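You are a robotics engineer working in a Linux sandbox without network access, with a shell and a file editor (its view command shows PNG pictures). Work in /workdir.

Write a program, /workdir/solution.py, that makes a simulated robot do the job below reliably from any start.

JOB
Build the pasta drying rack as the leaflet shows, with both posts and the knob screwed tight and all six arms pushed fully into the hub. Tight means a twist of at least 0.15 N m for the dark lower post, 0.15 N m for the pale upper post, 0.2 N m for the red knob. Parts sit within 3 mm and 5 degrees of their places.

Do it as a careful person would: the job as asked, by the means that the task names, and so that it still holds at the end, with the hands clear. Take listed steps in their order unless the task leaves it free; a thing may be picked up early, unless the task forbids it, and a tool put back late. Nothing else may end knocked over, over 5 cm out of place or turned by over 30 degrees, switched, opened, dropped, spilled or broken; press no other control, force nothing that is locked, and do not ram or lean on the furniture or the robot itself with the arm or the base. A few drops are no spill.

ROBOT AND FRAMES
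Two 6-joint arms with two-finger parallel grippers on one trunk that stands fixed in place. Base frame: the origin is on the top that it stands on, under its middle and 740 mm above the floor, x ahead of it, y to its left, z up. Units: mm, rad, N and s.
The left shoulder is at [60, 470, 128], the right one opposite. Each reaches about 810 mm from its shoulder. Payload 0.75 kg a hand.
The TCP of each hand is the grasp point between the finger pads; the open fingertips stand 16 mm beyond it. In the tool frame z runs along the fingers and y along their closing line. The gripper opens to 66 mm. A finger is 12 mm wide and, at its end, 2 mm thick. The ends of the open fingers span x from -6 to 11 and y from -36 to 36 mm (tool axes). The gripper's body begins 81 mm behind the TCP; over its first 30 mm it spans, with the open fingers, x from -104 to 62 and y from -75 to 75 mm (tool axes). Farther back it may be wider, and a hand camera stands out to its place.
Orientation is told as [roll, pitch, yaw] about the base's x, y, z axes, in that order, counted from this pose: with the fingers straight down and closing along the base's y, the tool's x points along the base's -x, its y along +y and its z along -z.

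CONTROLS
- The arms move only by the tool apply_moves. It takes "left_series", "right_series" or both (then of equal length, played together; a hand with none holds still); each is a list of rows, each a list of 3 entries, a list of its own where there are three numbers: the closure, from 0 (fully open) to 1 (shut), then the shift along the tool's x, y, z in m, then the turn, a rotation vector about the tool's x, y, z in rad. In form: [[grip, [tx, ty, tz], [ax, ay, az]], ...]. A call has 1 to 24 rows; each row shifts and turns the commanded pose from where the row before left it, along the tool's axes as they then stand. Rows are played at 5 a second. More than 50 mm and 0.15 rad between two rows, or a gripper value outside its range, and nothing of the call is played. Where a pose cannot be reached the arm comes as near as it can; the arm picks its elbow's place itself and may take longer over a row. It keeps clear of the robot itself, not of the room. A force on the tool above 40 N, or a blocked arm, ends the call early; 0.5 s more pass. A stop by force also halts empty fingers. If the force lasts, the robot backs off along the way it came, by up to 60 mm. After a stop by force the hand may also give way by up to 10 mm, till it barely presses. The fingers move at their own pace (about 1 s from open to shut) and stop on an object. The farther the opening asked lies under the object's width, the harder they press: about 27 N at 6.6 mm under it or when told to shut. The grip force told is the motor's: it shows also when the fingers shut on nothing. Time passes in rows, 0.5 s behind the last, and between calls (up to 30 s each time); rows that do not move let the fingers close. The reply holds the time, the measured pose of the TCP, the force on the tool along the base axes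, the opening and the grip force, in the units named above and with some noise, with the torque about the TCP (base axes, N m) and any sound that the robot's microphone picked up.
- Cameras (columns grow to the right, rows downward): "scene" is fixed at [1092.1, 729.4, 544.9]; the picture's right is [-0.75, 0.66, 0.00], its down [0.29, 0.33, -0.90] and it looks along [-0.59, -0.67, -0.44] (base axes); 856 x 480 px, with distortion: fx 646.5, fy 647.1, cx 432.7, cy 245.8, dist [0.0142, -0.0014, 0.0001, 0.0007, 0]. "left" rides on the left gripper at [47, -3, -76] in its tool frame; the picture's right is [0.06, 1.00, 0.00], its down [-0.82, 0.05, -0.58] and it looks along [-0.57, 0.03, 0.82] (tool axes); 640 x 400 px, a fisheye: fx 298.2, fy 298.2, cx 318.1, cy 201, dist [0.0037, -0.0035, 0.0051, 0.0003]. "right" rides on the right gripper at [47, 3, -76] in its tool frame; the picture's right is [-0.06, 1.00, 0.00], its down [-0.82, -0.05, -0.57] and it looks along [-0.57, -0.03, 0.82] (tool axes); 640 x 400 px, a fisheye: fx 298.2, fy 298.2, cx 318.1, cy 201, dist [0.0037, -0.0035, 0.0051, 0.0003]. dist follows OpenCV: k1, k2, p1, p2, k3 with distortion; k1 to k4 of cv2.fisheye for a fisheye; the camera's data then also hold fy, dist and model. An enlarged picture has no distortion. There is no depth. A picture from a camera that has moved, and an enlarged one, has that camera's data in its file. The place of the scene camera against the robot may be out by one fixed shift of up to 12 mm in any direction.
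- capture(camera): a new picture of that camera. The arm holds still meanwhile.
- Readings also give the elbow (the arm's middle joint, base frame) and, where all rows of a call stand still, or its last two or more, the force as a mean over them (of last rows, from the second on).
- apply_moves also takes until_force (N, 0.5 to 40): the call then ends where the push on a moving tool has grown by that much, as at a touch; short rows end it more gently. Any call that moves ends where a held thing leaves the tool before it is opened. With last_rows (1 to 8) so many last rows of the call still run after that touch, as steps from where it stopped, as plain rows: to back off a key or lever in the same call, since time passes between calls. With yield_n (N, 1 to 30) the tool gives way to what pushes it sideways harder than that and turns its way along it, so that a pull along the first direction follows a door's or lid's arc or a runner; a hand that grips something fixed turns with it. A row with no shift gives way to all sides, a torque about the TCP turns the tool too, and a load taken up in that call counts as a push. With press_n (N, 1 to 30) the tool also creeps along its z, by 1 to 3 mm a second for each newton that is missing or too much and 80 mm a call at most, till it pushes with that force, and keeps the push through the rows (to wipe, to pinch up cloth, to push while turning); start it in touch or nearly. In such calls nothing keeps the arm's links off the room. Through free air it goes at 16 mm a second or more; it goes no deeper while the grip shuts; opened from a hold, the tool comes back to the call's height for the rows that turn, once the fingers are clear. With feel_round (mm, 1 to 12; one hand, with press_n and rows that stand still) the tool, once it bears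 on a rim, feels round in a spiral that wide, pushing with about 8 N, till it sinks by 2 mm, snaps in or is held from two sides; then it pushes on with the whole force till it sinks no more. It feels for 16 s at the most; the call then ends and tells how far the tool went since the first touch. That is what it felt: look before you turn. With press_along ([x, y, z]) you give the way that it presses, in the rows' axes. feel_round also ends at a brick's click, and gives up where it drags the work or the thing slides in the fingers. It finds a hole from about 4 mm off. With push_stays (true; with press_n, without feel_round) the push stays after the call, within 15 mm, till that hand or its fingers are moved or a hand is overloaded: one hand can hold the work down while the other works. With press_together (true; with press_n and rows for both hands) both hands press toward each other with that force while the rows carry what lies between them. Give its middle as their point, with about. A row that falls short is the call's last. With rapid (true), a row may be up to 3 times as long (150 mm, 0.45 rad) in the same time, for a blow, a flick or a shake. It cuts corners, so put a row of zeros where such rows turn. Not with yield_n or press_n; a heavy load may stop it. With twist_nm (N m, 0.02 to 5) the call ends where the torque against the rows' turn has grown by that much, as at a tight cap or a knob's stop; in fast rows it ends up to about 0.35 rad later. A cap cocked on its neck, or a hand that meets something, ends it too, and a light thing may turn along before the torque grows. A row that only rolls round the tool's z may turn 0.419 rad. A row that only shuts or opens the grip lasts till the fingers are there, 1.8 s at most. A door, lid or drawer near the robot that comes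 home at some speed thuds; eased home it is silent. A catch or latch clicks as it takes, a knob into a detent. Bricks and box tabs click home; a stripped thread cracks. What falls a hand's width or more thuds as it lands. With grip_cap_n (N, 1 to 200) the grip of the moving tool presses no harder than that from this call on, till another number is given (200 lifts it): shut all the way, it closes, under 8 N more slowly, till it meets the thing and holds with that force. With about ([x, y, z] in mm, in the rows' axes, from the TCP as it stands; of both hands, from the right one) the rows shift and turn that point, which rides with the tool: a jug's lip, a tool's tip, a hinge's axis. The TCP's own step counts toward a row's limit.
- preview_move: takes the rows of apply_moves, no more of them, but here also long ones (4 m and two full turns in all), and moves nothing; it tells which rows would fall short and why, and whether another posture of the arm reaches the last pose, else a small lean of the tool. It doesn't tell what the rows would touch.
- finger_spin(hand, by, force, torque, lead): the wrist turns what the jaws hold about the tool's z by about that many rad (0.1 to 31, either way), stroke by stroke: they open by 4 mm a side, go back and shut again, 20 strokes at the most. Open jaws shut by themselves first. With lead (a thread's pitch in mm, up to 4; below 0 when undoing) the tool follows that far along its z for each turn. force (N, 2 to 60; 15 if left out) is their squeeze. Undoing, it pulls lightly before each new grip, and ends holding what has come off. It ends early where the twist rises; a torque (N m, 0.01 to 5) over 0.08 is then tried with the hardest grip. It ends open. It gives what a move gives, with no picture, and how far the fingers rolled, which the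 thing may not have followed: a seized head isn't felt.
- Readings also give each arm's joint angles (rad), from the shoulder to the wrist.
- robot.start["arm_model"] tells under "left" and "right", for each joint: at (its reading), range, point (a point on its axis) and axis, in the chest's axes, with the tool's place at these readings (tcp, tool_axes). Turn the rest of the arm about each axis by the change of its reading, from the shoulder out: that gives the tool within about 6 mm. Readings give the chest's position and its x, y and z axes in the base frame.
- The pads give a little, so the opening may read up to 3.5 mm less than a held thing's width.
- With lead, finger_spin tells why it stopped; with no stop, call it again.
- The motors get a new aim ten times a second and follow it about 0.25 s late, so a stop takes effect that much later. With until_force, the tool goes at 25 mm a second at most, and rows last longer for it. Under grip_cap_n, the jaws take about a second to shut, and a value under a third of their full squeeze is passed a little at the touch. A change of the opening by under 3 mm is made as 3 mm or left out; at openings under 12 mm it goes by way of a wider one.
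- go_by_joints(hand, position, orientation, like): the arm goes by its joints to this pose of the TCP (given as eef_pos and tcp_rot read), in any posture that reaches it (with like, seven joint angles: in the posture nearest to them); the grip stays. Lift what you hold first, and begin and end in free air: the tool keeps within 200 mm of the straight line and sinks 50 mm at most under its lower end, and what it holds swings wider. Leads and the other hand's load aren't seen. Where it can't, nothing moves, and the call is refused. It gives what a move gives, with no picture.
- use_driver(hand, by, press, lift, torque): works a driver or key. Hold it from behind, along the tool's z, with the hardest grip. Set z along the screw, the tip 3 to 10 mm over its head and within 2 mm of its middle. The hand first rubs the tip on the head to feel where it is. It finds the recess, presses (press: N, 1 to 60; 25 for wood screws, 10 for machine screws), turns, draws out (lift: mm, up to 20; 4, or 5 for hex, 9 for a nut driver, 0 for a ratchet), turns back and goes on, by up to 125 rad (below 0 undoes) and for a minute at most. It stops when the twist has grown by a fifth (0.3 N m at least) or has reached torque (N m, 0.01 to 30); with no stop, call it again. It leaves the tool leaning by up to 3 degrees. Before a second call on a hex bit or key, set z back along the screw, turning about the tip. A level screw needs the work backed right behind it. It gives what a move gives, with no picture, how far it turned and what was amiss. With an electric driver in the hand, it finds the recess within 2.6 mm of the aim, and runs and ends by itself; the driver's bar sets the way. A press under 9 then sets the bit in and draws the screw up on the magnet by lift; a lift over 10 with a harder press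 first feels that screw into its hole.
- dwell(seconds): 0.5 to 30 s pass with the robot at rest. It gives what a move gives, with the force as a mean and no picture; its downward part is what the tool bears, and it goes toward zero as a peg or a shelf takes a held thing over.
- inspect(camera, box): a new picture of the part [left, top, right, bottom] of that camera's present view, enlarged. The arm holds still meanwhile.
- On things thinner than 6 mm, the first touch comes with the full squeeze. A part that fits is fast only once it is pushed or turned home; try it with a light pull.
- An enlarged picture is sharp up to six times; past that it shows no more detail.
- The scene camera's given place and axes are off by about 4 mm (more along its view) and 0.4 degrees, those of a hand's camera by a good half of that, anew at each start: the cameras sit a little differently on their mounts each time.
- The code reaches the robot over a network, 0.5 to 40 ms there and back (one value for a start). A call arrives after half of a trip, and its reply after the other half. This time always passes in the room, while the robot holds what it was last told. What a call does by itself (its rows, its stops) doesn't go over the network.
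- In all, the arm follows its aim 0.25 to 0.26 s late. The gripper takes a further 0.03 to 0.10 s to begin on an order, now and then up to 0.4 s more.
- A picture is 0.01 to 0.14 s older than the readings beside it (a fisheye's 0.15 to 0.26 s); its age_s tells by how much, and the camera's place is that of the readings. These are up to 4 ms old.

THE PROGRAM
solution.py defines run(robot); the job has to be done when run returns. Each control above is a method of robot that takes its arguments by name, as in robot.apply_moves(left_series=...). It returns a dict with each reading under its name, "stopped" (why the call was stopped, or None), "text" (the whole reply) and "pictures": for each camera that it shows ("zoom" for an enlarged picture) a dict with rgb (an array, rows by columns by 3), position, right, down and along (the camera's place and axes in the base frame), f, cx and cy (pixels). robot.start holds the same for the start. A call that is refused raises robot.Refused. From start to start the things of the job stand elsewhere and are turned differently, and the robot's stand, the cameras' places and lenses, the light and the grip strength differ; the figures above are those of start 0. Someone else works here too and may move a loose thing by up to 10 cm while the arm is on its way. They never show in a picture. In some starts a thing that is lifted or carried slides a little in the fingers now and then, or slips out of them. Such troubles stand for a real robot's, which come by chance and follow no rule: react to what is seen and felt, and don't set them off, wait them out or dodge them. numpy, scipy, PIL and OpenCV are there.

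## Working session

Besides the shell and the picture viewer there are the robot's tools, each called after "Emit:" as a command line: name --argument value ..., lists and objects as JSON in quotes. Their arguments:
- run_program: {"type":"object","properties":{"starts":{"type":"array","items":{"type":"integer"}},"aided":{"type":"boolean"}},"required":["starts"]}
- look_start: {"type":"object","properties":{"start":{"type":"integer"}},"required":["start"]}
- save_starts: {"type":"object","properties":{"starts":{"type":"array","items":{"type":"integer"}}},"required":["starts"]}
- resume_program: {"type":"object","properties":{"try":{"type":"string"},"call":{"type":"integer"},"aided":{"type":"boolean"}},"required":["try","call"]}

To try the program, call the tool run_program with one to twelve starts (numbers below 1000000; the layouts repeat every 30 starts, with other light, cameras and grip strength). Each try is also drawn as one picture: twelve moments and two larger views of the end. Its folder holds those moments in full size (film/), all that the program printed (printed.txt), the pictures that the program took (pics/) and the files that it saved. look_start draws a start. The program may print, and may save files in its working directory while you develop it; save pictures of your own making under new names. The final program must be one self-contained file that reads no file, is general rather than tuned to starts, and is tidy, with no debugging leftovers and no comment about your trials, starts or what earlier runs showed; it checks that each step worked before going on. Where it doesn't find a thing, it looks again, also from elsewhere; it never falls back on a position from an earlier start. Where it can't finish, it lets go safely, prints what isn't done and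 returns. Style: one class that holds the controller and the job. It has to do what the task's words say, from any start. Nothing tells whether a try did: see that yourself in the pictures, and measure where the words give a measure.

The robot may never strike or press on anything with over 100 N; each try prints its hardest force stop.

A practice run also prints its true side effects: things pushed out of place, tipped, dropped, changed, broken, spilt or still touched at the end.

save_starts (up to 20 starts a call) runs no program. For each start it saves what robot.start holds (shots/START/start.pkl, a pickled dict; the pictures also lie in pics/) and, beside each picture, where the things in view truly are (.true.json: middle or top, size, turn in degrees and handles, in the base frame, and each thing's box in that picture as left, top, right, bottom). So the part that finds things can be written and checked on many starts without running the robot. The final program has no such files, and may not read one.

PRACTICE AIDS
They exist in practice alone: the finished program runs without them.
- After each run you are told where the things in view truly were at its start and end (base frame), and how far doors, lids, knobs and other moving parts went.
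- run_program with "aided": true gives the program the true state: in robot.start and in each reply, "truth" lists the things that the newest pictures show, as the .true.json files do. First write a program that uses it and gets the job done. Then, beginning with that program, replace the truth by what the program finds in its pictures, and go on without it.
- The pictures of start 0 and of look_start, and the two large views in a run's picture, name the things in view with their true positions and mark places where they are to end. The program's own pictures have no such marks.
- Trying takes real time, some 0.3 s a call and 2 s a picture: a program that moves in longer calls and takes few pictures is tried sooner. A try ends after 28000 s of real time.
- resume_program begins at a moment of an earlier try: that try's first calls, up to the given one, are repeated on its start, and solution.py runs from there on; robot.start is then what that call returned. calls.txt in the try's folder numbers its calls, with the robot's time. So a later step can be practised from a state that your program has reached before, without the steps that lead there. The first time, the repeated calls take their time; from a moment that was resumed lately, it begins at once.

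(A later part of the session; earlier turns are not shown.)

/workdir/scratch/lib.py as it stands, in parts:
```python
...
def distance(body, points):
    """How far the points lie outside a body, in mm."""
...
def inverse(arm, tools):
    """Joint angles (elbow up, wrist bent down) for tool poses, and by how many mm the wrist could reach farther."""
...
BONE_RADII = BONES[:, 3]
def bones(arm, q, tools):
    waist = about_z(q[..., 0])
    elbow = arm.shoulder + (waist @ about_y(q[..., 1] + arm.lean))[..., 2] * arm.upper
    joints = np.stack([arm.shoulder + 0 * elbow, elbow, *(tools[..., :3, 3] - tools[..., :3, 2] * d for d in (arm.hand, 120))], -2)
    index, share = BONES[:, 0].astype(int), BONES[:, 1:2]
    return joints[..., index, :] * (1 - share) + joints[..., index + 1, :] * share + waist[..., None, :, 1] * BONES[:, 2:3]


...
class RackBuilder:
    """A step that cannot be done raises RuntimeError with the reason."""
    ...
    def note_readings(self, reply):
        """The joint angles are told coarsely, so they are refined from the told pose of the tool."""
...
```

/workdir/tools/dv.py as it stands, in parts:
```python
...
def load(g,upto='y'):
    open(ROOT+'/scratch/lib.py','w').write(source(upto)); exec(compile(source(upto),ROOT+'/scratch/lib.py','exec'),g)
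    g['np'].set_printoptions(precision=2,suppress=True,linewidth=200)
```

```bash
cd /workdir; cat src/p_rack.py src/f_grasps.py
```

```text
    # ------------------------------------------------------------ the place of the rack

    def site_cost(self, site):
        """How awkward the work on a rack at this site would be."""
        costs = [ease_at(arm, site + np.outer(heights, EZ)) for arm, heights in ((self.left, (200, 290)), (self.right, (100, 300)))]
        spokes = [ease_at(arm, [site + EZ * 227 + heading(rad(a)) * 130 * arm.side for a in (50, 110)]) for arm in self.arms]
        return np.minimum(np.r_[costs, spokes], 25).sum() + 6 * np.exp(-self.foot_room(site) / 15)

    def foot_room(self, site):
        """The gap between a foot at this site and the nearest thing that is not part of the rack."""
        gaps = [tray_distance(apply(inv(b.at), site)) if b.kind == "tray" else distance(b, site + EZ * 12)
                for b in self.parts + self.fixtures if b not in self.rack]
        return min(gaps + [700 - site[0]]) - SPAN["foot"][2]

    def best_sites(self):
        """Sites to which the foot has a free straight way, the best first, with what is gained by going there."""
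        here = self.foot.at[:3, 3]
        room = min(self.foot_room(here) - 1, 10)
        sites = [site for site in np.mgrid[350:540:20, -120:121:20, 0:1].reshape(3, -1).T + EZ * here[2]
                 if min(self.foot_room(here + (site - here) * s) for s in np.linspace(0.1, 1, 10)) > room]
        now = self.site_cost(here)
        return sorted(((now - self.site_cost(site), site) for site in sites), key=lambda pair: -pair[0])

    def place_foot(self):
        """Draws the foot by its stud to where both hands can work on the rack."""
        for _ in range(9):
            self.locate(self.foot)
            choices = [(gain, site) for gain, site in self.best_sites() if gain > 1.5]
            plans = (self.plan_drag(site) for _, site in choices[:8] + choices[8::6])
            plan = next((plan for plan in plans if plan is not None), None)
            if plan is None:
                return
            self.drag(*plan)

    def plan_drag(self, site):
        way = site - self.foot.at[:3, 3]
        options = [(arm, tool, cost) for arm in self.arms for tool, _, cost in grasps(self.foot)]
        totals = [cost + joints_for(arm, np.array([backed(self.foot.at @ tool, 45)] + [
            shifted(self.foot.at @ tool, way * s) for s in np.linspace(0, 1, 6)]))[1].max() for arm, tool, cost in options]
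        for i in np.argsort(totals)[:min(40, np.isfinite(totals).sum())]:
            arm, tool = options[i][0], self.foot.at @ options[i][1]
            ends = [backed(end, length) for end in (tool, shifted(tool, way)) for length in (0, 20, 45)]
            path = [shifted(tool, way * s) for s in np.linspace(0, 1, 8)]
            if (self.clearances(arm, joints_for(arm, np.array(ends[:3]))[0], 30).min() > 1.0
                    and self.clearances(arm, joints_for(arm, np.array(path + ends[3:]))[0], 30, without=self.rack).min() > 3):
                return Record(arm=arm, pose=options[i][1], width=8, opening=30), site
        return None

    def drag(self, grasp, site):
        arm, foot = grasp.arm, self.foot
        if self.grip(foot, grasp):
            start, way = arm.joints.at, site - foot.at[:3, 3]
            self.lower(arm, shifted(start, way), 8.0, 3)
            self.relax(arm)
            moved = (arm.joints.at - start)[:3, 3] * [1, 1, 0]
            self.set_fingers(arm, grasp.opening)
            reset(foot.links[0], shifted(foot.at, moved))
            blur(foot.links[0], (6, 6, 0.5), (0.15, 0.15, 0))
            self.place_parts()
            self.back_off(arm, 40)
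            self.sees(foot, [self.near_view(arm, foot), self.far_view(foot)])
        self.park(arm)

    # ------------------------------------------------------------ stacking and screwing

    def look_at_rack(self, arm, body):
        """Measures the rack's upper end anew, with the part that is on top. The rack may have slid and turned."""
        stack, state = self.rack[-3:], self.belief_now()
        for doubt, share in ((1.5, 0.5), (11.0, 0.5), (5.0, 0.0)):
            blur(self.foot.links[0], (doubt, doubt, 0.05), (0.03, 0.03, 0))
            if self.hub in stack:
                blur(self.hub.links[-1], 0.02, (0, 0, 2 * doubt))
            top = apply(body.at, [0, 0, SPAN[body.kind][1]])
            window = top + np.array([[x, y, z] for x in (-22, 22) for y in (-22, 22) for z in (-60, 35)])
            if (body in self.look(stack, [self.picture(arm.camera, window), self.picture(self.scene, window)])
                    and borne_out(body, share) and self.height_over_seat(body) > -1.0):
                return
            self.go_back_to(state)
        raise RuntimeError(f"the {NAMES[body.kind]} is not seen on the rack")

    def height_over_seat(self, body):
        return (inv(self.foot.at) @ body.at)[2, 3] - SEATS[body.kind][0] - self.rise

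    def sits_on_stud(self, body, hands=(), axes=np.eye(3)):
        """Looks whether a part that is out of the hand rests on the rack's stud, and if so counts it to the rack."""
        height = self.height_over_seat(body) if body in self.rack else THREADS[body.kind]
        self.rack = [b for b in self.rack if b is not body]
        self.forget(body)
        own = body.links[-1]
        reset(own, pose(EZ * (SEATS[body.kind][0] + self.rise + height), axes))
        blur(own, (0.3, 0.3, 1.5), (0.5, 0.5, (8 if hands else 20) * (body is self.hub)))
        blur(self.foot.links[0], (1.0, 1.0, 0.05), (0.03, 0.03, 0))
        body.links = [*self.foot.links, own]
        self.remember(body)
        seen = self.sees(body, [self.near_view(arm, body) for arm in hands] + [self.far_view(body)], self.rack[-2:])
        say('sits', seen, self.height_over_seat(body), own.at[:2, 3], np.degrees(own.at[:2, 2]))
        if seen and self.height_over_seat(body) < THREADS[body.kind] + 3:
            self.rack.append(body)
        else:
            self.forget(body)
        return body in self.rack

    def set_on_stud(self, arm):
        """Lowers the load onto the rack's stud and lets go of it there."""
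        body, name = arm.load, NAMES[arm.load.kind]
        seat, tip = np.array(SEATS[body.kind]) + self.rise
        rest, hold = seat + THREADS[body.kind], body.links[-1]
        for goals in seat_poses(body.kind):
            tools = self.foot.at @ goals @ inv(hold.at)
            costs = np.maximum(joints_for(arm, tools)[1], joints_for(arm, lifted(tools, tip + 16 - rest))[1])
            best = self.free_goal(arm, tools, costs, arm.opening + 14, [body])
            if best is not None:
                break
        else:
            self.lay_aside(arm)
            raise RuntimeError(f"the {name} cannot be brought to its place as it is held")
        axes = goals[best, :3, :3]

        def tool_at(height):
            return self.foot.at @ pose(EZ * height, axes) @ inv(hold.at)

        def look():
            if not self.look_at_load(arm, self.rack, helpers):
                raise RuntimeError(f"the {name} is not seen over its stud")

        self.travel(arm, self.solved(arm, tool_at(tip + 16)))
        helpers = [arm.other] if self.look_on(arm.other, apply(self.foot.at, EZ * tip)) else []
        say('witness', len(helpers), chained(arm.other.camera.links)[:3, 3] - apply(self.foot.at, EZ * tip))
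        for _ in range(5):
            for height in (tip + 5, tip + 3):
                look()
                self.slide(arm, tool_at(height), 5.0, 0.7, hold.at[:3, 3])
            say('hover', (inv(self.foot.at) @ body.at)[:3, 3], np.degrees(body.at[:2, 2]))
            self.lower(arm, tool_at(rest - 3))
            look()
            say('down', (inv(self.foot.at) @ body.at)[:3, 3], np.degrees(body.at[:2, 2]), arm.force)
            if self.height_over_seat(body) < rest - seat + min(2.5, (tip - rest) / 2):
                break
            self.slide(arm, lifted(arm.joints.at, tip + 8 - seat - self.height_over_seat(body)), 4.0)
        else:
            raise RuntimeError(f"the {name} does not go onto its stud")
        self.release(arm, arm.opening + 20)
        self.back_off(arm, 25)
        if not self.sits_on_stud(body, [arm, *helpers], axes):
            raise RuntimeError(f"the {name} did not stay on its stud")
        self.park_both()

    def mount(self, body):
        """Gets a part onto the rack from wherever it is."""
        self.locate(self.foot)
        if self.knows(body) and body not in self.rack or not self.sits_on_stud(body):
            holder = next((arm for arm in self.arms if arm.load is body), None)
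            if holder:
                self.look_at_load(holder)
            self.set_on_stud(holder or self.fetch(body, [self.foot.at @ goals for goals in seat_poses(body.kind)]))

    def plan_stroke(self, body):
        """The arm and the tool poses, from the part's collar, of the best clockwise stroke."""
        height, width = COLLARS[body.kind]
        collar, options = pose(apply(body.at, EZ * height)), []
        for arm in self.arms:
            q, costs = joints_for(arm, collar @ CONES)
            costs = np.maximum(costs, joints_for(arm, backed(collar @ CONES, 8))[1])
            for t, up in np.ndindex(costs.shape[:2]):
                usable = costs[t, up] < 5.5
                if usable.sum() > 5:
                    usable[usable] = self.clearances(arm, q[t, up, usable], width + 24, without=[body]) > 5
                joined = usable & np.roll(usable, 1) & (np.abs(q[t, up] - np.roll(q[t, up], 1, 0)).max(1) < 0.5)
                for first in np.flatnonzero(usable & ~joined):
                    steps = (first + np.arange(STEPS)) % STEPS
                    steps = steps[:1 + np.argmin(np.r_[joined[steps[1:]], False])]
                    options.append(((len(steps) - 1) / (1 + TILTS[t] / 40), arm, CONES[t, up, steps]))
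        worth, arm, tools = max(options, key=lambda option: option[0], default=(0, None, None))
        if worth < 2.5:
            raise RuntimeError(f"no hand can turn the {NAMES[body.kind]}")
        return arm, tools

    def hold_foot(self, arm, beside):
        """Presses a fingertip on the foot, clear of the other arm's postures; tells whether a way was found."""
        places = [pose(self.foot.at[:3, 3] + heading(rad(a) * arm.side) * 52 + EZ * 25) for a in range(40, 181, 20)]
        tools = (np.array(places)[:, None] @ backed(CONES[2:].reshape(-1, 4, 4), 13)).reshape(-1, 4, 4)
        tilts = np.arccos(-tools[:, 2, 2])
        apart = norm((backed(tools, 110) - self.foot.at)[:, :2, 3], axis=1)
        costs = np.maximum(joints_for(arm, lifted(tools, -15))[1], joints_for(arm, lifted(tools, 25))[1])
        costs += tilts ** 2 + 8 * np.exp(-apart / 50)
        order = np.argsort(costs)[:np.isfinite(costs).sum()]
        for some in (order[first:first + 20] for first in range(0, len(order), 20)):
            room = np.min([self.clearances(arm, joints_for(arm, lifted(tools[some], z))[0], 0, None, [self.foot], beside)
                           for z in (0, 25)], axis=0)
            if room.max() > 11:
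                tool = tools[some[np.argmax(room > 11)]]
                self.set_fingers(arm, 0.0)
                self.travel(arm, self.solved(arm, lifted(tool, 22)))
                self.slide(arm, lifted(tool, 6), 8.0, 3.0)
                self.lower(arm, lifted(tool, -16), 5.0)
                return True
        return False

    def turn_once(self, arm, tools, width, press):
        """Grips at the first of the tool poses, goes through the others pressing down, lets go and returns."""
        if norm((arm.joints.at - tools[0])[:3, 3]) > 2.2:
            self.slide(arm, tools[0], 6.0, 2.2)
        arm.asked = 0.0
        self.glide([(arm, list(self.solved(arm, tools[1:])))], 15.0, False, press)
        say('  end', arm.joints.at[:3, 3] - tools[-1][:3, 3], 'T', arm.torque, 'F', arm.force, arm.opening)
        if arm.opening < width / 2:
            raise RuntimeError("the fingers have lost the part that they were turning")
        arm.asked = width + 24
        self.glide([(arm, list(self.solved(arm, tools[::-1])))], 20.0)

    def screw_tight(self, body):
        """Turns a part, stroke by stroke, till it goes down no more and the fingers have slipped on it. Near the seat
        the strokes are short, as slipping fingers walk off the part."""
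        height, width = COLLARS[body.kind]
        arm, stroke = self.plan_stroke(body)
        say('stroke', arm.name, len(stroke), np.degrees(np.arccos(-stroke[0][2, 2])))

        def tools():
            poses = pose(apply(body.at, EZ * height)) @ stroke
            poses = poses[np.isfinite(joints_for(arm, poses)[1])]
            if len(poses) < max(3, len(stroke) / 2):
                raise RuntimeError(f"the {NAMES[body.kind]} has got out of reach")
            return poses

        arm.asked = width + 24
        self.travel(arm, self.solved(arm, backed(tools()[0], 8)))
        self.look_at_rack(arm, body)
        held = self.hold_foot(arm.other, self.solved(arm, tools())[::2])
        say('held', held, arm.other.force, arm.other.joints.at[:3, 3])
        self.look_at_rack(arm, body)
        gap, driven, earlier = self.height_over_seat(body), 0.0, []
        while gap > 1.5 or not any(driven - then > 0.9 and before - gap < 0.45 for then, before in earlier):
            if driven > THREADS[body.kind] + 5:
                raise RuntimeError(f"the {NAMES[body.kind]} does not go down its thread")
            earlier.append((driven, gap))
            steps = max(int((gap - 0.9) / PITCH * STEPS), STEPS // 4)
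            for _ in range(np.clip(steps // (len(stroke) - 1), 1, 3 if held else 1)):
                poses = tools()[:steps + 1]
                self.turn_once(arm, poses, width, 4.5 * (gap - driven + earlier[-1][0] > THREADS[body.kind] - 1.8))
                driven += PITCH * (len(poses) - 1) / STEPS
            blur(body.links[-1], (0.1, 0.1, 2.0), (0.1, 0.1, 0))
            self.look_at_rack(arm, body)
            gap = self.height_over_seat(body)
            say('gap %.2f' % (driven - earlier[-1][0]), gap, self.foot.at[:3, 3], body.links[-1].at[:2, 3], np.degrees(body.links[-1].at[:2, 2]))
        say('twist', body.kind, measure(self, arm, tools()[:11], width, body))
        if held:
            self.slide(arm.other, lifted(arm.other.joints.at, 25), 6.0)
        self.park(arm.other)
        self.park(arm)

    def add_to_rack(self, body):
        self.mount(body)
        if body is not self.hub:
            self.screw_tight(body)

# ---------------------------------------------------------------- ways of holding the parts

# Where a part is gripped: height on its axis, width there, angles between the hand and that axis (degrees), and how far
# toward the fingertips the axis may pass (mm).
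SLANTS = (25, 35, 45, 55, 65)
GRIPS = {
    "foot": [(33.5, 8, (10, 20, 30, 40, 50, 57, 63), (8, 11))],
    "dark": [(96, 32, (0,), (0,)), (60, 29, SLANTS[1:] + (80, 100, 120), (0, 6, 10))],
    "pale": [(111, 12, (0,) + SLANTS, (2, 7, 11)), (44, 24, (55, 65, 75, 90, 105, 120), (2, 7, 11))],
    "knob": [(22, 34, (0,), (0,)), (23, 34, SLANTS + (80, 100), (0, 5, 9)), (6, 24, (115, 125, 135, 145), (9, 11))],
    "hub": [(33.5, 30, (0, 15, 25, 35, 45, 55), (11,)), (13, 60, (125, 140, 155), (3,))],
    "arm": [(along, 12, (70,) if along > 0 else (110,), (1, 6, 11, 13.5)) for along in (-14, 14)],
}
PAD_X, STEPS = 3.0, 48


def grasps(body):
    """Tool poses in the part's frame, with their widths and costs."""
    up, found = body.at[2, :3], []
    for height, width, angles, depths in GRIPS[body.kind]:
        for angle in angles:
            if width == 2 * HUB_FLAT:
                arounds = rad(np.arange(30, 390, 60))
            elif abs(up[2]) < 0.9 and angle:
                arounds = azimuth(up) + rad(np.arange(-30, 31, 7.5))
            else:
                arounds = rad(np.arange(0, 360, 15))
            for around in arounds:
                z = -np.cos(rad(angle)) * EZ - np.sin(rad(angle)) * heading(around)
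                for y in (heading(around + np.pi / 2), heading(around - np.pi / 2))[:2 if angle else 1]:
                    axes = np.column_stack([np.cross(y, z), y, z])
                    if z @ up < -0.42 and abs(y @ up) < 0.4 and (body.kind != "arm" or axes[2, 0] * height > 0):
                        found += [(pose(EZ * height - axes @ [PAD_X * (angle > 0), 0, depth], axes), width,
                                   0.06 * (depth - depths[0]) + 3 * abs(y @ up) + 1.5 * (1 + z @ up)) for depth in depths]
    return found


def pinched(hold):
    """The point of a held part's axis that is nearest to the TCP, in the tool's frame."""
    return hold[:3, 3] - hold[:3, 2] * (hold[:3, 3] @ hold[:3, 2])


def backed(tools, length):
    """The poses drawn back along the fingers."""
    return tools @ pose(-EZ * length)


def lifted(tools, height):
    return pose(EZ * height) @ tools


def spun(at, count=24):
    """A pose turned about its own z in even steps."""
    return np.array([at @ pose(r=turn(EZ * 2 * np.pi * k / count)) for k in range(count)])


def cone(tilt, count=STEPS):
    """Tool poses that grip an upright axis at the origin with that tilt: clockwise from above, for both ways up."""
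    z = np.array([np.sin(rad(tilt)), 0, -np.cos(rad(tilt))])
    first = [pose(r=np.column_stack([np.cross(y, z), y, z])) @ pose([-PAD_X * (tilt > 0), 0, -3]) for y in (EY, -EY)]
    return np.array([[pose(r=turn(-EZ * 2 * np.pi * k / count)) @ tool for k in range(count)] for tool in first])


TILTS = np.array([0, 8, 16, 24, 32, 40, 48, 56])
CONES = np.array([cone(tilt) for tilt in TILTS])
# On the finished rack: the height of each part's underside, and of the stud's tip that it goes onto.
SEATS = {"dark": (24.0, 37.0), "pale": (124.0, 137.0), "hub": (214.0, 261.0), "knob": (250.0, 261.0)}
# Where a part is gripped for screwing it: height on it and width.
COLLARS = {"dark": (96.0, 32.0), "pale": (89.0, 30.0), "knob": (23.0, 34.0)}
# How far over its seat a part comes to rest before it is screwed down.
THREADS = {"dark": 5.6, "pale": 5.6, "hub": 0.0, "knob": 8.1}
PITCH = 1.25


def seat_poses(kind):
    """Sets of poses, in the foot's frame, in which a part may be put on the rack, the best set first. The hub's holes
    face the two hands."""
    seat = pose(EZ * (SEATS[kind][0] + THREADS[kind]))
    if kind != "hub":
        return [spun(seat, 48)]
    return [np.vstack([spun(seat @ pose(r=turn(EZ * (FACING + rad(off)))), 6) for off in (-most, most)]) for most in (0, 10, 20)]


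def ease_at(arm, points):
    """How awkward the handiest grip of an upright axis is at each of the points."""
    tools = np.array([pose(p) for p in points])[:, None, None, None] @ CONES[:, :, ::3]
    return (joints_for(arm, tools)[1].min((2, 3)) + (TILTS / 32) ** 2).min(1)


# The spot on the side of the shut fingers that pushes on a wooden arm's end, and the force (N) that drives it home.
PUSHER, PUSH = np.array([-5.2, 0.0, 1.0]), 30
# The spot between the pads that grips a wooden arm on the rack, and how far from the hub's axis it does so.
PINCH, PINCH_REACH = np.array([PAD_X, 0.0, 2.0]), 115.0
# The bearing of the hole that the left hand fills; rolls about a wooden arm's axis, of itself and (degrees) of the hand.
FACING, TWIST_STEP = rad(100), rad(27)
ROLLS, LEANS = rad(np.arange(-180, 180, 3)), np.arange(-60, 61, 10)
# The depth (mm) at which a wooden arm's end is past the chamfer of its hole.
ENTERED = 3.3
```

```bash
cd /workdir; grep -n "TROUBLE\|STOP" runs/029_start66/log.txt | cut -c1-200; echo; awk '/TROUBLE/{c++} c==1{print} c>1{exit}' runs/029_start66/log.txt | head -30 | cut -c1-220
```

```text
553:[1106] TROUBLE fit_pair the left arm cannot reach its goal Traceback (most recent call last):
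571:[1109]   STOP stopped in row 8 (left hand): the force on the tool passed its limit at 40 N (the readings are from after the stop); the commanded pose is now the measured one
572:[1109] TROUBLE fit_pair the left arm was stopped on its way Traceback (most recent call last):
589:[1114]   STOP stopped in row 11 (right hand): the force on the tool passed its limit at 40 N (the readings are from after the stop); the commanded pose is now the measured one
590:[1114] TROUBLE fit_pair the right arm was stopped on its way 
596:[1127] TROUBLE fit_pair the foot is not to be found 
597:[1129] TROUBLE fit_pair there is no free place for the wooden arm 
598:[1129] TROUBLE add_pair there is no free place for the wooden arm Traceback (most recent call last):
620:[1140] TROUBLE fit_pair the foot is not to be found Traceback (most recent call last):
636:[1151] TROUBLE fit_pair the foot is not to be found Traceback (most recent call last):
649:[1153] TROUBLE fit_pair there is no free place for the wooden arm 
653:[1164] TROUBLE fit_pair the foot is not to be found 
654:[1166] TROUBLE fit_pair there is no free place for the wooden arm 
655:[1166] TROUBLE add_pair there is no free place for the wooden arm Traceback (most recent call last):

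[1106] TROUBLE fit_pair the left arm cannot reach its goal Traceback (most recent call last):
  File "solution.py", line 2538, in persist
    return step(*arguments)
  File "solution.py", line 2429, in fit_pair
    self.wedge_pair()
    ~~~~~~~~~~~~~~~^^
  File "solution.py", line 2326, in wedge_pair
    self.squeeze()
    ~~~~~~~~~~~~^^
  File "solution.py", line 2315, in squeeze
    if self.exert([(arm, tool, -self.hole_way(arm.hole) * force) for arm, tool in zip(self.arms, tools)]):
       ~~~~~~~~~~^^^^^^^^^^^^^^^^^^^^^^^^^^^^^^^^^^^^^^^^^^^^^^^^^^^^^^^^^^^^^^^^^^^^^^^^^^^^^^^^^^^^^^^^
  File "solution.py", line 1248, in exert
    goal = self.solved(arm, shifted(tool, way * (way @ (arm.joints.at - tool)[:3, 3])))
  File "solution.py", line 1229, in solved
    raise RuntimeError(f"the {arm.name} arm cannot reach its goal")
RuntimeError: the left arm cannot reach its goal

[1109]   STOP stopped in row 8 (left hand): the force on the tool passed its limit at 40 N (the readings are from after the stop); the commanded pose is now the measured one
```

```bash
cd /workdir; sed -n 525,553p runs/029_start66/log.txt | cut -c1-250; sed -n 571,597p runs/029_start66/log.txt | cut -c1-200; echo; n=$(grep -n "TROUBLE" runs/029_start61/log.txt | head -1 | cut -d: -f1); sed -n "$((n-14)),$((n+18))p" runs/029_start61/log.txt | cut -c1-220
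```

```text
[1048]   look 0.5s pale+[[17/17]/[69/70]] hub+[[86/103]/[252/265]] knob+[[84/87]/[121/127]] arm+[[68/98]/[100/101]] tool 0.1 0.3
[1048]   look 0.0s  tool 0.0 0.0
[1048] try right 1 15 wiggle 0.00 roll 27 [ 0.22  0.15 16.04] [406.68 -92.8  215.17]
[1056]   look 0.4s pale+[[13/14]/[68/69]] hub+[[138/152]/[256/268]] knob+[[79/86]/[121/129]] arm+[[91/99]/[69/72]] tool 0.1 0.5
[1056]   look 0.0s  tool 0.0 0.0
[1067]   look 0.8s pale+[[6/10]/[24/34]/[68/68]] hub+[[161/169]/[138/140]/[257/268]] knob+[[125/134]/[175/187]/[121/126]] arm+[[82/96]/[0/0]/[150/152]] arm+[[0/0]/[64/86]/[86/94]] tool 0.1 0.5
[1067]   look 0.0s  tool 0.0 0.0
[1067] squeezed [array([0. , 0.2, 9.1]), array([ 0.3,  0.5, 22.1])] [406.83 -93.29 215.08] rolls [0. 0.]
[1070]   look 0.6s pale+[[33/52]/[68/68]] hub+[[146/149]/[257/269]] knob+[[172/182]/[120/125]] arm+[[54/86]/[91/99]] tool 0.1 0.3
[1070]   look 0.0s  tool 0.0 0.0
[1070] try right 1 16.14 wiggle 0.00 roll 0 [ 0.36  0.09 17.22] [406.62 -93.36 215.02]
[1081]   look 0.8s pale+[[11/13]/[21/22]/[67/67]] hub+[[154/160]/[144/151]/[260/270]] knob+[[115/123]/[91/98]/[120/126]] arm+[[83/97]/[0/0]/[152/153]] arm+[[15/27]/[62/100]/[101/109]] tool 0.6 0.4
[1081]   look 0.0s  tool 0.1 0.0
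[1081] squeezed [array([0.2, 0.5, 9.1]), array([-0.1,  0.4, 16.4])] [406.38 -93.01 214.99] rolls [ 0. 27.]
[1084]   look 0.5s pale+[[20/22]/[69/69]] hub+[[146/150]/[262/268]] knob+[[90/93]/[118/126]] arm+[[58/96]/[102/111]] tool 0.1 0.2
[1084]   look 0.0s  tool 0.0 0.0
[1084] try right 1 10.41 wiggle 0.00 roll 27 [ 0.09  0.26 16.19] [405.85 -93.49 215.04]
[1087]   look 0.5s pale+[[24/26]/[70/70]] hub+[[138/140]/[244/258]] knob+[[89/91]/[116/125]] arm+[[58/99]/[103/113]] tool 0.1 0.1
[1087]   look 0.0s  tool 0.0 0.0
[1087] try right 1 8.41 wiggle 0.00 roll 27 [ 0.2   0.2  15.97] [406.01 -93.69 215.02]
[1090]   look 0.5s pale+[[23/24]/[69/70]] hub+[[136/144]/[261/271]] knob+[[83/86]/[116/123]] arm+[[56/97]/[115/117]] tool 0.0 0.2
[1090]   look 0.0s  tool 0.0 0.0
[1090] try right 1 6.41 wiggle 0.00 roll 27 [ 0.08  0.2  12.86] [405.26 -94.29 215.11]
[1093]   look 0.5s pale+[[21/22]/[68/68]] hub+[[139/146]/[244/258]] knob+[[80/82]/[119/125]] arm+[[57/98]/[114/117]] tool 0.0 0.2
[1093]   look 0.0s  tool 0.0 0.0
[1093] try right 1 15 wiggle 0.00 roll 27 [ 0.12  0.28 12.65] [406.25 -93.35 215.07]
[1105]   look 0.6s pale+[[13/13]/[70/70]] hub+[[127/141]/[255/267]] knob+[[85/94]/[121/128]] arm+[[104/105]/[56/57]] tool 0.1 0.7
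[1105]   look 0.0s  tool 0.0 0.0
[1106] TROUBLE fit_pair the left arm cannot reach its goal Traceback (most recent call last):
[1109]   STOP stopped in row 8 (left hand): the force on the tool passed its limit at 40 N (the readings are from after the stop); the commanded pose is now the measured one
[1109] TROUBLE fit_pair the left arm was stopped on its way Traceback (most recent call last):
  File "solution.py", line 2537, in persist
    self.withdraw(attempt % 2 == 0)
    ~~~~~~~~~~~~~^^^^^^^^^^^^^^^^^^
  File "solution.py", line 2528, in withdraw
    self.park_both()
    ~~~~~~~~~~~~~~^^
  File "solution.py", line 1393, in park_both
    self.park(arm)
    ~~~~~~~~~^^^^^
  File "solution.py", line 1389, in park
    self.travel(arm, self.home(arm))
    ~~~~~~~~~~~^^^^^^^^^^^^^^^^^^^^^
  File "solution.py", line 1381, in travel
    raise RuntimeError(f"the {arm.name} arm was stopped on its way")
RuntimeError: the left arm was stopped on its way

[1114]   STOP stopped in row 11 (right hand): the force on the tool passed its limit at 40 N (the readings are from after the stop); the commanded pose is now the measured one
[1114] TROUBLE fit_pair the right arm was stopped on its way 
[1118]   look 0.1s foot-[[9/110]][0. 0. 0.] tool 0.6 0.4
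[1121]   look 0.1s tray-[[0/0]/[8/81]/[18/144]][0. 0. 0.] tool 0.0 0.0
[1121]   look 0.1s tray+[[135/140]/[70/70]/[0/0]][ 0.1 -0.2 -0. ] tool 0.0 0.0
[1121] sought tray True [ 494.87 -464.02    6.57]
[1121] sought foot False [402.93 -95.58  18.25]
[1127] TROUBLE fit_pair the foot is not to be found 
[1129] TROUBLE fit_pair there is no free place for the wooden arm 

[841] squeezed [array([-1. , -3.6,  5.7]), array([0.2, 0.5, 5. ])] [414.87 -28.11 214.28] rolls [0. 0.]
[844]   look 1.0s pale+[[42/47]/[40/40]] hub+[[187/218]/[63/128]] knob+[[66/88]/[14/56]] arm-[[20/71]/[5/10]] tool 0.9 0.1
[846]   look 0.6s pale+[[54/77]/[43/43]] hub+[[178/203]/[57/125]] knob+[[72/84]/[10/47]] arm+[[41/58]/[5/33]] tool 0.3 0.0
[846]   look 0.0s  tool 0.1 0.0
[846] try left 0 -7.00 wiggle 0.00 roll 0 [  1.1   -1.35 -12.25] [411.41 -22.82 214.42]
[848]   look 0.6s pale+[[50/72]/[43/43]] hub+[[173/201]/[77/131]] knob+[[74/85]/[8/39]] arm+[[52/81]/[33/47]] tool 0.4 0.0
[848]   look 0.0s  tool 0.1 0.0
[856]   look 1.0s pale+[[56/81]/[31/31]] hub+[[159/170]/[147/152]] knob+[[102/115]/[9/38]] arm-[[29/73]/[9/23]] tool 0.6 0.0
[858]   look 1.1s pale+[[69/79]/[35/35]] hub+[[158/170]/[147/152]] knob+[[106/120]/[10/39]] arm-[[32/67]/[1/66]] tool 0.3 0.0
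[860]   look 0.2s arm-[[47/160]/[15/45]][0. 0. 0.] tool 0.0 0.0
[862]   look 0.2s arm-[[39/105]/[13/33]][0. 0. 0.] tool 0.0 0.0
[864]   look 0.2s arm+[[64/86]/[14/25]][ 21.1 -69.    3.5] tool 0.8 0.0
[866]   look 0.9s pale+[[59/68]/[39/39]] hub+[[153/159]/[149/153]] knob+[[114/125]/[9/39]] arm+[[59/70]/[14/26]] tool 0.3 0.0
[866]   look 0.0s  tool 0.0 0.0
[866] TROUBLE fit_pair the left arm cannot reach its goal File "solution.py", line 2429, in fit_pair
    self.wedge_pair()
    ~~~~~~~~~~~~~~~^^
  File "solution.py", line 2334, in wedge_pair
    self.enter(arm)
    ~~~~~~~~~~^^^^^
  File "solution.py", line 2276, in enter
    self.slide(arm, self.tool_for(arm, depth), 6.0, 1.0, apply(hold, -70 * EZ * np.sign(hold[0, 2])))
    ~~~~~~~~~~^^^^^^^^^^^^^^^^^^^^^^^^^^^^^^^^^^^^^^^^^^^^^^^^^^^^^^^^^^^^^^^^^^^^^^^^^^^^^^^^^^^^^^^
  File "solution.py", line 1256, in slide
    if self.glide([(arm, self.line(arm, tool))], stride):
                         ~~~~~~~~~^^^^^^^^^^^
  File "solution.py", line 1237, in line
    return [*way[np.isfinite(costs)][:-1], self.solved(arm, tool)]
                                           ~~~~~~~~~~~^^^^^^^^^^^
  File "solution.py", line 1229, in solved
    raise RuntimeError(f"the {arm.name} arm cannot reach its goal")
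RuntimeError: the left arm cannot reach its goal
```

```bash
cd /workdir; ls runs/029_start66/ | head -20; ls runs/029_start66/film; cat tools/hooks.py
```

```text
calls.txt
film
film.png
log.pkl
log.txt
look_0002.jpg
look_0005.jpg
look_0012.jpg
look_0014.jpg
look_0016.jpg
look_0019.jpg
look_0022.jpg
look_0024.jpg
look_0026.jpg
look_0029.jpg
look_0031.jpg
look_0033.jpg
look_0036.jpg
look_0047.jpg
look_0049.jpg
00_0s.png
01_59s.png
02_148s.png
03_248s.png
04_488s.png
05_721s.png
06_941s.png
07_1160s.png
08_1419s.png
09_1688s.png
10_1984s.png
11_1984s.png
import time,traceback,pickle,os
np.set_printoptions(precision=2,suppress=True,linewidth=220)
LOG=[]; TXT=open('log.txt','w'); BASE=[0]; KEEP_PICS=False; OVERLAY=False
def say(*a):
    print('[%d]'%(len(LOG)+BASE[0]),*[('%.2f'%x if isinstance(x,float) else x) for x in a],file=TXT); TXT.flush()
_call=RackBuilder.call
def call(self,name,**kw):
    t0=time.time(); r=_call(self,name,**kw); t0=time.time()-t0
    d={k:v for k,v in r.items() if k not in('pictures','truth')}; d['call']=name; d['real']=t0; d['kw']=kw; d['n']=len(LOG)+1+BASE[0]
    d['aim']=[a.aim.copy() for a in self.arms]; d['q']=[a.q.copy() for a in self.arms]; d['lead']=[a.lead.copy() for a in self.arms]
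    if KEEP_PICS: d['pics']=r.get('pictures')
    LOG.append(d); self.reply={k:v for k,v in r.items() if k!='pictures'}
    if 'heard' in r['text'] or 'sound' in r['text'].lower(): say('  TEXT',[l for l in r['text'].split('\n') if 'heard' in l or 'sound' in l.lower()])
    if r.get('stopped'): say('  STOP',r['stopped'])
    return r
RackBuilder.call=call
_look=RackBuilder.look
def look(self,bodies,views):
    views=[v for v in views if v is not None]; before=[b.at.copy() for b in bodies]; tools=[a.joints.at.copy() for a in self.arms]
    t=time.time(); r=_look(self,bodies,views); n=len(LOG)+BASE[0]
    say('  look %.1fs'%(time.time()-t),' '.join('%s%s%s'%(b.kind,'+' if b in r else '-',getattr(b,'support',np.zeros(0)).astype(int).tolist())+('%s'%(b.at[:3,3]-p[:3,3]).round(1) if len(bodies)<4 else '') for b,p in zip(bodies,before)).replace(', ','/') if len(bodies)<6 else '%d of %d'%(len(r),len(bodies)),'tool',*['%.1f'%norm(a.joints.at[:3,3]-p[:3,3]) for a,p in zip(self.arms,tools)])
    if OVERLAY and views:
        ims=[draw(v,chained(v.links),[b for b in bodies]) for v in views]; ims=[cv2.resize(i,(int(i.shape[1]*560/i.shape[0]),560)) for i in ims]
        cv2.imwrite('look_%04d.jpg'%n,np.hstack(ims),[1,85])
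    return r
RackBuilder.look=look
def checkpoint(c,name):
    r=c.robot; c.robot=None; n=len(LOG)+BASE[0]; pickle.dump((n,c.__dict__),open('state_%s.pkl'%name,'wb')); c.robot=r; say('CHECKPOINT',name,n)
def resumed(robot,path):
    c=RackBuilder.__new__(RackBuilder); BASE[0],d=pickle.load(open(path,'rb')); c.__dict__.update(d); c.robot=robot
    for a in c.arms: a.sent=a.asked
    return c
def truth(c,cam='scene'):
    T=c.call('capture',camera=cam).get('truth',[]); T=T['things'] if isinstance(T,dict) else T
    return T
def tell(c,*words):
    say('truth',[(t['name'],t['centre'],t['yaw'],t['tilt']) for t in truth(c) if any(w in t['name'] for w in words)])
def run(robot):
    t=time.time(); pickle.dump(robot.start,open('start.pkl','wb'))
    try: main(robot)
    except Exception: say(traceback.format_exc()); print(traceback.format_exc()[-300:])
    say('real',time.time()-t); pickle.dump(LOG,open('log.pkl','wb'))
_explore=RackBuilder.explore
def explore(self,arm,*a):
    t=time.time(); r=_explore(self,arm,*a); say('explore',arm.name,r and len(r),'%.1fs'%(time.time()-t)); return r
RackBuilder.explore=explore
```

View /workdir/runs/029_start66/look_1105.jpg

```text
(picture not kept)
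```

```bash
cd /workdir; grep -v "  look" runs/029_start66/log.txt | awk '/PAIR DONE 1/{p=1} p' | head -32 | cut -c1-200; cat scratch/t42.py; cat tools/replay.py | head -50
```

```text
[927] PAIR DONE 1 hub ([410.0, -94.0, 232.0], -77.0, 0) | az-16 r81.3 lat0.8 z227 yaw1 t9 | az163 r81.6 lat-0.1 z227 yaw0 t13 | az44 r81.3 lat0.7 z228 yaw0 t12 | az-137 r82.1 lat0.0 z228 yaw0 t12 low 
[927] PAIR 4 103.33
[933] grasp arm ('left', np.float64(2.1), np.int64(12), np.float64(36.0), 70, array([-10.16,  -0.  ,  10.79]), array([-0.34,  0.26, -0.91]))
[957] grasp arm ('right', np.float64(0.7), np.int64(12), np.float64(36.0), 110, array([-10.16,  -0.  ,   5.79]), array([-0.34,  0.  , -0.94]))
[991] try right 1 5.50 wiggle 0 roll 0 [-0.32  0.27  4.74] [406.4  -90.96 215.33]
[1018] try left 4 5.50 wiggle 0 roll 0 [0.24 0.42 3.5 ] [406.13 -92.06 215.4 ]
[1028] squeezed [array([0.3, 0.1, 7.1]), array([-0.3, -0.2, 19.1])] [407.17 -93.61 215.3 ] rolls [0. 0.]
[1031] try right 1 13.14 wiggle 0.00 roll 0 [ 0.13  0.12 13.46] [406.61 -93.88 215.14]
[1042] squeezed [array([ 0.1, -0.1,  8.3]), array([-0.2, -0. , 19.9])] [406.79 -92.97 215.21] rolls [ 0. 27.]
[1045] try right 1 13.93 wiggle 0.00 roll 27 [ 0.06  0.1  14.42] [406.76 -92.7  215.19]
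[1048] try right 1 15 wiggle 0.00 roll 27 [ 0.22  0.15 16.04] [406.68 -92.8  215.17]
[1067] squeezed [array([0. , 0.2, 9.1]), array([ 0.3,  0.5, 22.1])] [406.83 -93.29 215.08] rolls [0. 0.]
[1070] try right 1 16.14 wiggle 0.00 roll 0 [ 0.36  0.09 17.22] [406.62 -93.36 215.02]
[1081] squeezed [array([0.2, 0.5, 9.1]), array([-0.1,  0.4, 16.4])] [406.38 -93.01 214.99] rolls [ 0. 27.]
[1084] try right 1 10.41 wiggle 0.00 roll 27 [ 0.09  0.26 16.19] [405.85 -93.49 215.04]
[1087] try right 1 8.41 wiggle 0.00 roll 27 [ 0.2   0.2  15.97] [406.01 -93.69 215.02]
[1090] try right 1 6.41 wiggle 0.00 roll 27 [ 0.08  0.2  12.86] [405.26 -94.29 215.11]
[1093] try right 1 15 wiggle 0.00 roll 27 [ 0.12  0.28 12.65] [406.25 -93.35 215.07]
[1106] TROUBLE fit_pair the left arm cannot reach its goal Traceback (most recent call last):
  File "solution.py", line 2538, in persist
    return step(*arguments)
  File "solution.py", line 2429, in fit_pair
    self.wedge_pair()
    ~~~~~~~~~~~~~~~^^
  File "solution.py", line 2326, in wedge_pair
    self.squeeze()
    ~~~~~~~~~~~~^^
  File "solution.py", line 2315, in squeeze
    if self.exert([(arm, tool, -self.hole_way(arm.hole) * force) for arm, tool in zip(self.arms, tools)]):
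       ~~~~~~~~~~^^^^^^^^^^^^^^^^^^^^^^^^^^^^^^^^^^^^^^^^^^^^^^^^^^^^^^^^^^^^^^^^^^^^^^^^^^^^^^^^^^^^^^^^
  File "solution.py", line 1248, in exert
    goal = self.solved(arm, shifted(tool, way * (way @ (arm.joints.at - tool)[:3, 3])))
import sys,pickle,glob,json,os,time; sys.path.insert(0,'/workdir/tools'); import dv; dv.load(globals())
def say(*a): pass
def recorded(run,n):
    D='/workdir/runs/'+run; REC=pickle.load(open(D+'/log.pkl','rb'))
    F=[f for f in sorted(glob.glob(D+'/pics/*.png'),key=lambda f:int(os.path.basename(f).split('_')[0])) if not os.path.basename(f).startswith('000')]
    p=F[sum(d['call'] in('inspect','capture') for d in REC[:n])-1]; j=json.load(open(p[:-3]+'json')); j['rgb']=cv2.imread(p)[...,::-1].copy(); return j
def view_of(c,cam,run,n):
    v=make_view(recorded(run,n)); v.links=cam.links; return read_picture(v,c.scene.table if cam.table is None else cam.table)
def state(path):
    d,a,k=pickle.load(open(path,'rb')); c=RackBuilder.__new__(RackBuilder); c.__dict__.update(d); return c,a
if __name__=='__main__':
    c,a=state('/workdir/scratch/rp_028_start42_60.pkl'); b=a[0]; print(b.kind,b.at[:3,3],b.at[:3,2])
    v=view_of(c,c.scene,'028_start42',61); c.far_view=lambda *b:v
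    t=time.time(); c.locate(b); print(b.at[:3,3],b.at[:3,2],c.knows(b),time.time()-t); print(c.sees(b,[v]),b.support)
# python3 tools/replay.py RUN CALL METHOD [skip [checkpoint 'code using c']] -> scratch/rp_RUN_CALL.pkl = (builder dict, args) on entering METHOD once CALL calls are made
import sys,os,pickle,json,glob
run,N,method=sys.argv[1],int(sys.argv[2]),sys.argv[3]; skip=[int(sys.argv[4]) if len(sys.argv)>4 else 0]
D='/workdir/runs/'+run; W='/workdir/scratch/rp_%s_%d'%(run,N); os.makedirs(W,exist_ok=True); os.chdir(W); RUN=run
exec(compile(open(D+'/solution.py').read(),D+'/solution.py','exec'))
REC=pickle.load(open(D+'/log.pkl','rb')); FILES=[f for f in sorted(glob.glob(D+'/pics/*.png'),key=lambda f:int(os.path.basename(f).split('_')[0])) if not os.path.basename(f).startswith('000')]
class Rep:
    Refused=KeyError
    def __init__(s):
        s.start=pickle.load(open(D+'/start.pkl' if os.path.exists(D+'/start.pkl') else '/workdir/shots/%s/start.pkl'%RUN.split('start')[1],'rb')); s.i=0
    def __getattr__(s,name):
        if name.startswith('__'): raise AttributeError(name)
        def f(**kw):
            pic=('inspect','capture')
            if name not in pic and REC[s.i]['call'] in pic: return dict([d for d in REC[:s.i] if d['call'] not in pic][-1])
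            while name in pic and REC[s.i]['call'] not in pic: ME[0].note_readings(REC[s.i]); s.i+=1
            d=dict(REC[s.i]); s.i+=1; POS[0]=s.i
            if name in('inspect','capture'):
                p=FILES.pop(0); j=json.load(open(p[:-3]+'json')); j['rgb']=cv2.imread(p)[...,::-1].copy(); d['pictures']={os.path.basename(p)[:-4].split('_')[1]:j}
            return d
        return f
_m=getattr(RackBuilder,method)
def hook(self,*a,**k):
    if POS[0]>=N:
        if skip[0]==0:
            self.robot=None; pickle.dump((self.__dict__,a,k),open(W+'.pkl','wb')); print('saved at',POS[0],flush=True); os._exit(0)
        skip[0]-=1
    return _m(self,*a,**k)
setattr(RackBuilder,method,hook); checkpoint=lambda *a:None
ME=[None]; POS=[0]; _c=RackBuilder.call
def call2(self,*a,**k): ME[0]=self; return _c(self,*a,**k)
RackBuilder.call=call2; R=Rep()
if len(sys.argv)>5:
    c=resumed(R,D+'/state_%s.pkl'%sys.argv[5]); R.i=POS[0]=BASE[0]; del FILES[:sum(d['call'] in('inspect','capture') for d in REC[:R.i])]
    RackBuilder.build_stand=lambda s:None; RackBuilder.__init__=lambda s,r:s.__dict__.update(c.__dict__); exec(sys.argv[6])
else: main(R)
```

```bash
cd /workdir; (time python3 tools/replay.py 029_start66 1100 squeeze 0 pair4 'c.persist(c.straighten,False,tries=3); c.left.hole,c.right.hole=(c.left.hole+1)%6,(c.right.hole+1)%6; c.add_pair(True)') 2>&1 | tail -5; ls runs/029_start66/*.pkl
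```

```text
KeyError: 'zoom'

real	0m11.251s
user	0m19.216s
sys	0m0.184s
runs/029_start66/log.pkl
runs/029_start66/start.pkl
runs/029_start66/state_dark.pkl
runs/029_start66/state_hub.pkl
runs/029_start66/state_knob.pkl
runs/029_start66/state_pair2.pkl
runs/029_start66/state_pair4.pkl
runs/029_start66/state_pale.pkl
```

```bash
cd /workdir; cat exp/e24.py | head -60; (time python3 tools/replay.py 029_start66 1100 squeeze 0 pair4 'c.persist(c.straighten,False,tries=3); c.left.hole,c.right.hole=(c.left.hole+1)%6,(c.right.hole+1)%6; c.add_pair(True)') 2>&1 | tail -15
```

```text
def main(robot):
    global OVERLAY,MEASURE
    c=RackBuilder(robot); n=start_number(robot); say('start',n); OVERLAY=MEASURE=True
    c.build(); say('END',dow(c))
    self.locate(self.foot)
    ~~~~~~~~~~~^^^^^^^^^^^
  File "/workdir/runs/029_start66/solution.py", line 1666, in locate
    view = self.far_view(body)
  File "/workdir/runs/029_start66/solution.py", line 1633, in far_view
    return self.picture(self.scene, np.vstack([apply(b.at, skin(b.kind)) for b in bodies]), 14.0)
           ~~~~~~~~~~~~^^^^^^^^^^^^^^^^^^^^^^^^^^^^^^^^^^^^^^^^^^^^^^^^^^^^^^^^^^^^^^^^^^^^^^^^^^
  File "/workdir/runs/029_start66/solution.py", line 1414, in picture
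    view = make_view(self.call("inspect", camera=camera.name, box=box)["pictures"]["zoom"])
                     ~~~~~~~~~~~~~~~~~~~~~~~~~~~~~~~~~~~~~~~~~~~~~~~~~~~~~~~~~~~~~^^^^^^^^
KeyError: 'zoom'

real	0m10.581s
user	0m18.693s
sys	0m0.172s
```

```bash
cd /workdir; cat > scratch/rp66.py <<'E'
E
sed -i 's/^                p=FILES.pop(0); j=json.load(open(p\[:-3\]+.json.)); j\[.rgb.\]=cv2.imread(p)\[...,::-1\].copy(); d\[.pictures.\]=/&/' tools/replay.py
(time python3 tools/replay.py 029_start66 1100 squeeze 0 pair4 'c.persist(c.straighten,False,tries=3); c.call("capture",camera="scene"); c.left.hole,c.right.hole=(c.left.hole+1)%6,(c.right.hole+1)%6; c.add_pair(True)') 2>&1 | tail -5; grep -n "def dow\|def watch\|def tt\|def measure" -A8 runs/029_start66/solution.py | cut -c1-260 | sed -n 1,200p | grep -v "^--" | tail -45
```

```text
KeyError: 'zoom'

real	0m10.332s
user	0m18.168s
sys	0m0.168s
2195-        if not self.look_at_hub(arms, shift):
2196-            raise RuntimeError("the hub or a wooden arm at it is not seen where it should be")
2197-
2198:    def watch_loads(self, *arms):
2199-        seen = self.look_at_hub(arms)
2200-        if not all(self.holds(arm) for arm in arms):
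2201-            raise RuntimeError("a wooden arm slipped out of the fingers")
2202-        if not seen and not (all(self.look_at_load(arm) for arm in arms) and self.look_at_hub(arms)):
2203-            raise RuntimeError("the hub or the wooden arm before it is not seen")
2204-
2205-    def is_filled(self, arm):
2206-        """Looks whether a wooden arm that is out of the hands is in a hand's hole; if not, it counts as lost."""
2673:def tt(c,word):
2674-    t=[t for t in truth(c) if word in t['name']]
2675-    return [(x['centre'],x['yaw'],x['tilt'],x['foot_top_z']) for x in t]
2676-def st(c,a,*w): say(*w,'tool',a.joints.at[:3,3],'z',a.joints.at[:3,2],'q6 %.2f'%a.q[5],'F',a.force,'T',a.torque,'open',a.opening,a.squeeze)
2677-
2678-STARTS={0: [334, 253, 274, 389, -625, 207], 1: [368, 254, 220, 344, -86, 219], 2: [362, 389, 296, 392, -619, 206], 3: [307, 331, 333, 290, 3, 218], 4: [352, 226, 252, 373, -656, 209], 5: [288, 303, 349, 396, -610, 205], 6: [314, 164, 266, 345, -80, 219], 
2679:def dow(c):
2680-    T=tt(c,'arm'); H=tt(c,'hub')
2681-    if not H: return 'nohub'
2682-    h=np.array(H[0][0]); return 'hub',H[0],[('r %.1f az %.0f'%(norm((t[0]-h)[:2]),np.degrees(azimuth(t[0]-h))),t[0][2],t[3]) for t in T if t[0][2]>100],'low',[t[0] for t in T if t[0][2]<18]
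2683:def dow(c):
2684-    T=tt(c,'arm'); H=tt(c,'hub')
2685-    if not H: return 'nohub'
2686-    h=np.array(H[0][0]); out=[]
2687-    for t in T:
2688-        if t[0][2]>100:
2689-            d=np.array(t[0])-h; az=azimuth(d); off=wrap(az-rad(H[0][1]),rad(60))
2690-            out.append('az%.0f r%.1f lat%.1f z%.0f yaw%.0f t%d'%(np.degrees(az),norm(d[:2]),off*norm(d[:2]),t[0][2],wrap(t[1]-H[0][1],60),t[2]))
2691-    return 'hub %s | '%(H[0][:3],)+' | '.join(out)+' low %s'%[t[0] for t in T if t[0][2]<18]
2694:def watch(c,f=None):
2695-    if f is not None: return ''
2696-    holes=[a.hole for a in c.arms]; w=c.hole_way(holes[0])
2697-    return ' '.join(str(x) for x in ('hub',c.hub.at[:3,3].round(1),'yaw %.1f'%np.degrees(azimuth(w)),'depth',np.array([c.tip_in_hole(c.spokes[k],k)[2] for k in holes]).round(1),'off80',*[np.array([m@np.cross(EZ,c.hole_way(k)),m[2]]).round(1) for k in hole
2698-MEASURE=False
2699:def measure(c,arm,poses,width,body):
2700-    if not MEASURE: return ''
2701-    out=[]; Q=c.solved(arm,poses)
2702-    for shut in (False,True):
2703-        c.slide(arm,poses[0],6.0,2.2); T=[]
2704-        if shut: c.set_fingers(arm,0.0)
2705-        for k in range(2,len(Q),2):
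2706-            if c.play([(arm,c.paced(arm,arm.aim,[Q[j]+arm.lead+np.sign(Q[j]-Q[j-1])*FRICTION_BAND for j in (k-1,k)],45.0))]): break
2707-            T.append(arm.torque[2]+np.cross((arm.joints.at-body.at)[:3,3],arm.force)[2]/1000)
```

```bash
cd /workdir; cat > scratch/t43.py <<'E'
exec(open('/workdir/scratch/t42.py').read().split("if __name__")[0])
np.set_printoptions(precision=2,suppress=True,linewidth=200)
def ck(run,name):
    n,d=pickle.load(open('/workdir/runs/%s/state_%s.pkl'%(run,name),'rb')); c=RackBuilder.__new__(RackBuilder); c.__dict__.update(d); return c
def why(arm,tool):
    true,spare=inverse(arm,tool); q=true-arm.joints.errors[:6]-arm.joints.errors[6:]
    room=np.minimum(q-arm.limits[:,0],arm.limits[:,1]-q); gap=(distance(arm.leaflet,bones(arm,true,tool))-BONE_RADII).min(-1)
    print(arm.name,'spare %.1f'%spare,'room',room,'bend %.2f'%q[4],'leaflet %.1f'%gap)
def readings(c,run,n):
    REC=pickle.load(open('/workdir/runs/%s/log.pkl'%run,'rb')); c.note_readings([d for d in REC[:n] if 'left_eef_pos' in d][-1])
if __name__=='__main__':
    c=ck('029_start66','pair4')
    for n in (1018,1028,1067,1105,1106):
        readings(c,'029_start66',n); print(n,c.left.joints.at[:3,3],c.left.joints.at[:3,2]); why(c.left,c.left.joints.at)
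    c=ck('029_start61','knob')
    for n in (841,866):
        readings(c,'029_start61',n); why(c.left,c.left.joints.at)
E
python3 scratch/t43.py
```

```text
1018 [379.64  12.53 236.87] [ 0.32 -0.27 -0.91]
left spare 46.0 room [2.04 0.79 0.95 2.92 0.93 2.69] bend 1.27 leaflet 165.8
1028 [383.49   8.39 232.3 ] [ 0.32 -0.28 -0.9 ]
left spare 46.6 room [2.04 0.78 0.96 2.92 0.96 2.69] bend 1.24 leaflet 163.2
1067 [383.43   6.07 230.91] [ 0.32 -0.2  -0.93]
left spare 32.1 room [2.02 0.7  0.82 2.88 0.83 2.71] bend 1.37 leaflet 147.1
1105 [382.42   5.26 229.28] [ 0.3  -0.15 -0.94]
left spare 22.3 room [2.02 0.64 0.71 2.87 0.73 2.72] bend 1.47 leaflet 134.1
1106 [382.42   5.26 229.47] [ 0.3  -0.15 -0.94]
left spare 22.2 room [2.02 0.64 0.71 2.87 0.73 2.72] bend 1.47 leaflet 134.1
left spare 67.4 room [2.25 0.89 1.12 2.83 0.87 2.59] bend 1.33 leaflet 123.7
left spare 21.6 room [2.2  0.68 0.7  2.95 0.45 2.65] bend 1.75 leaflet 74.8
```

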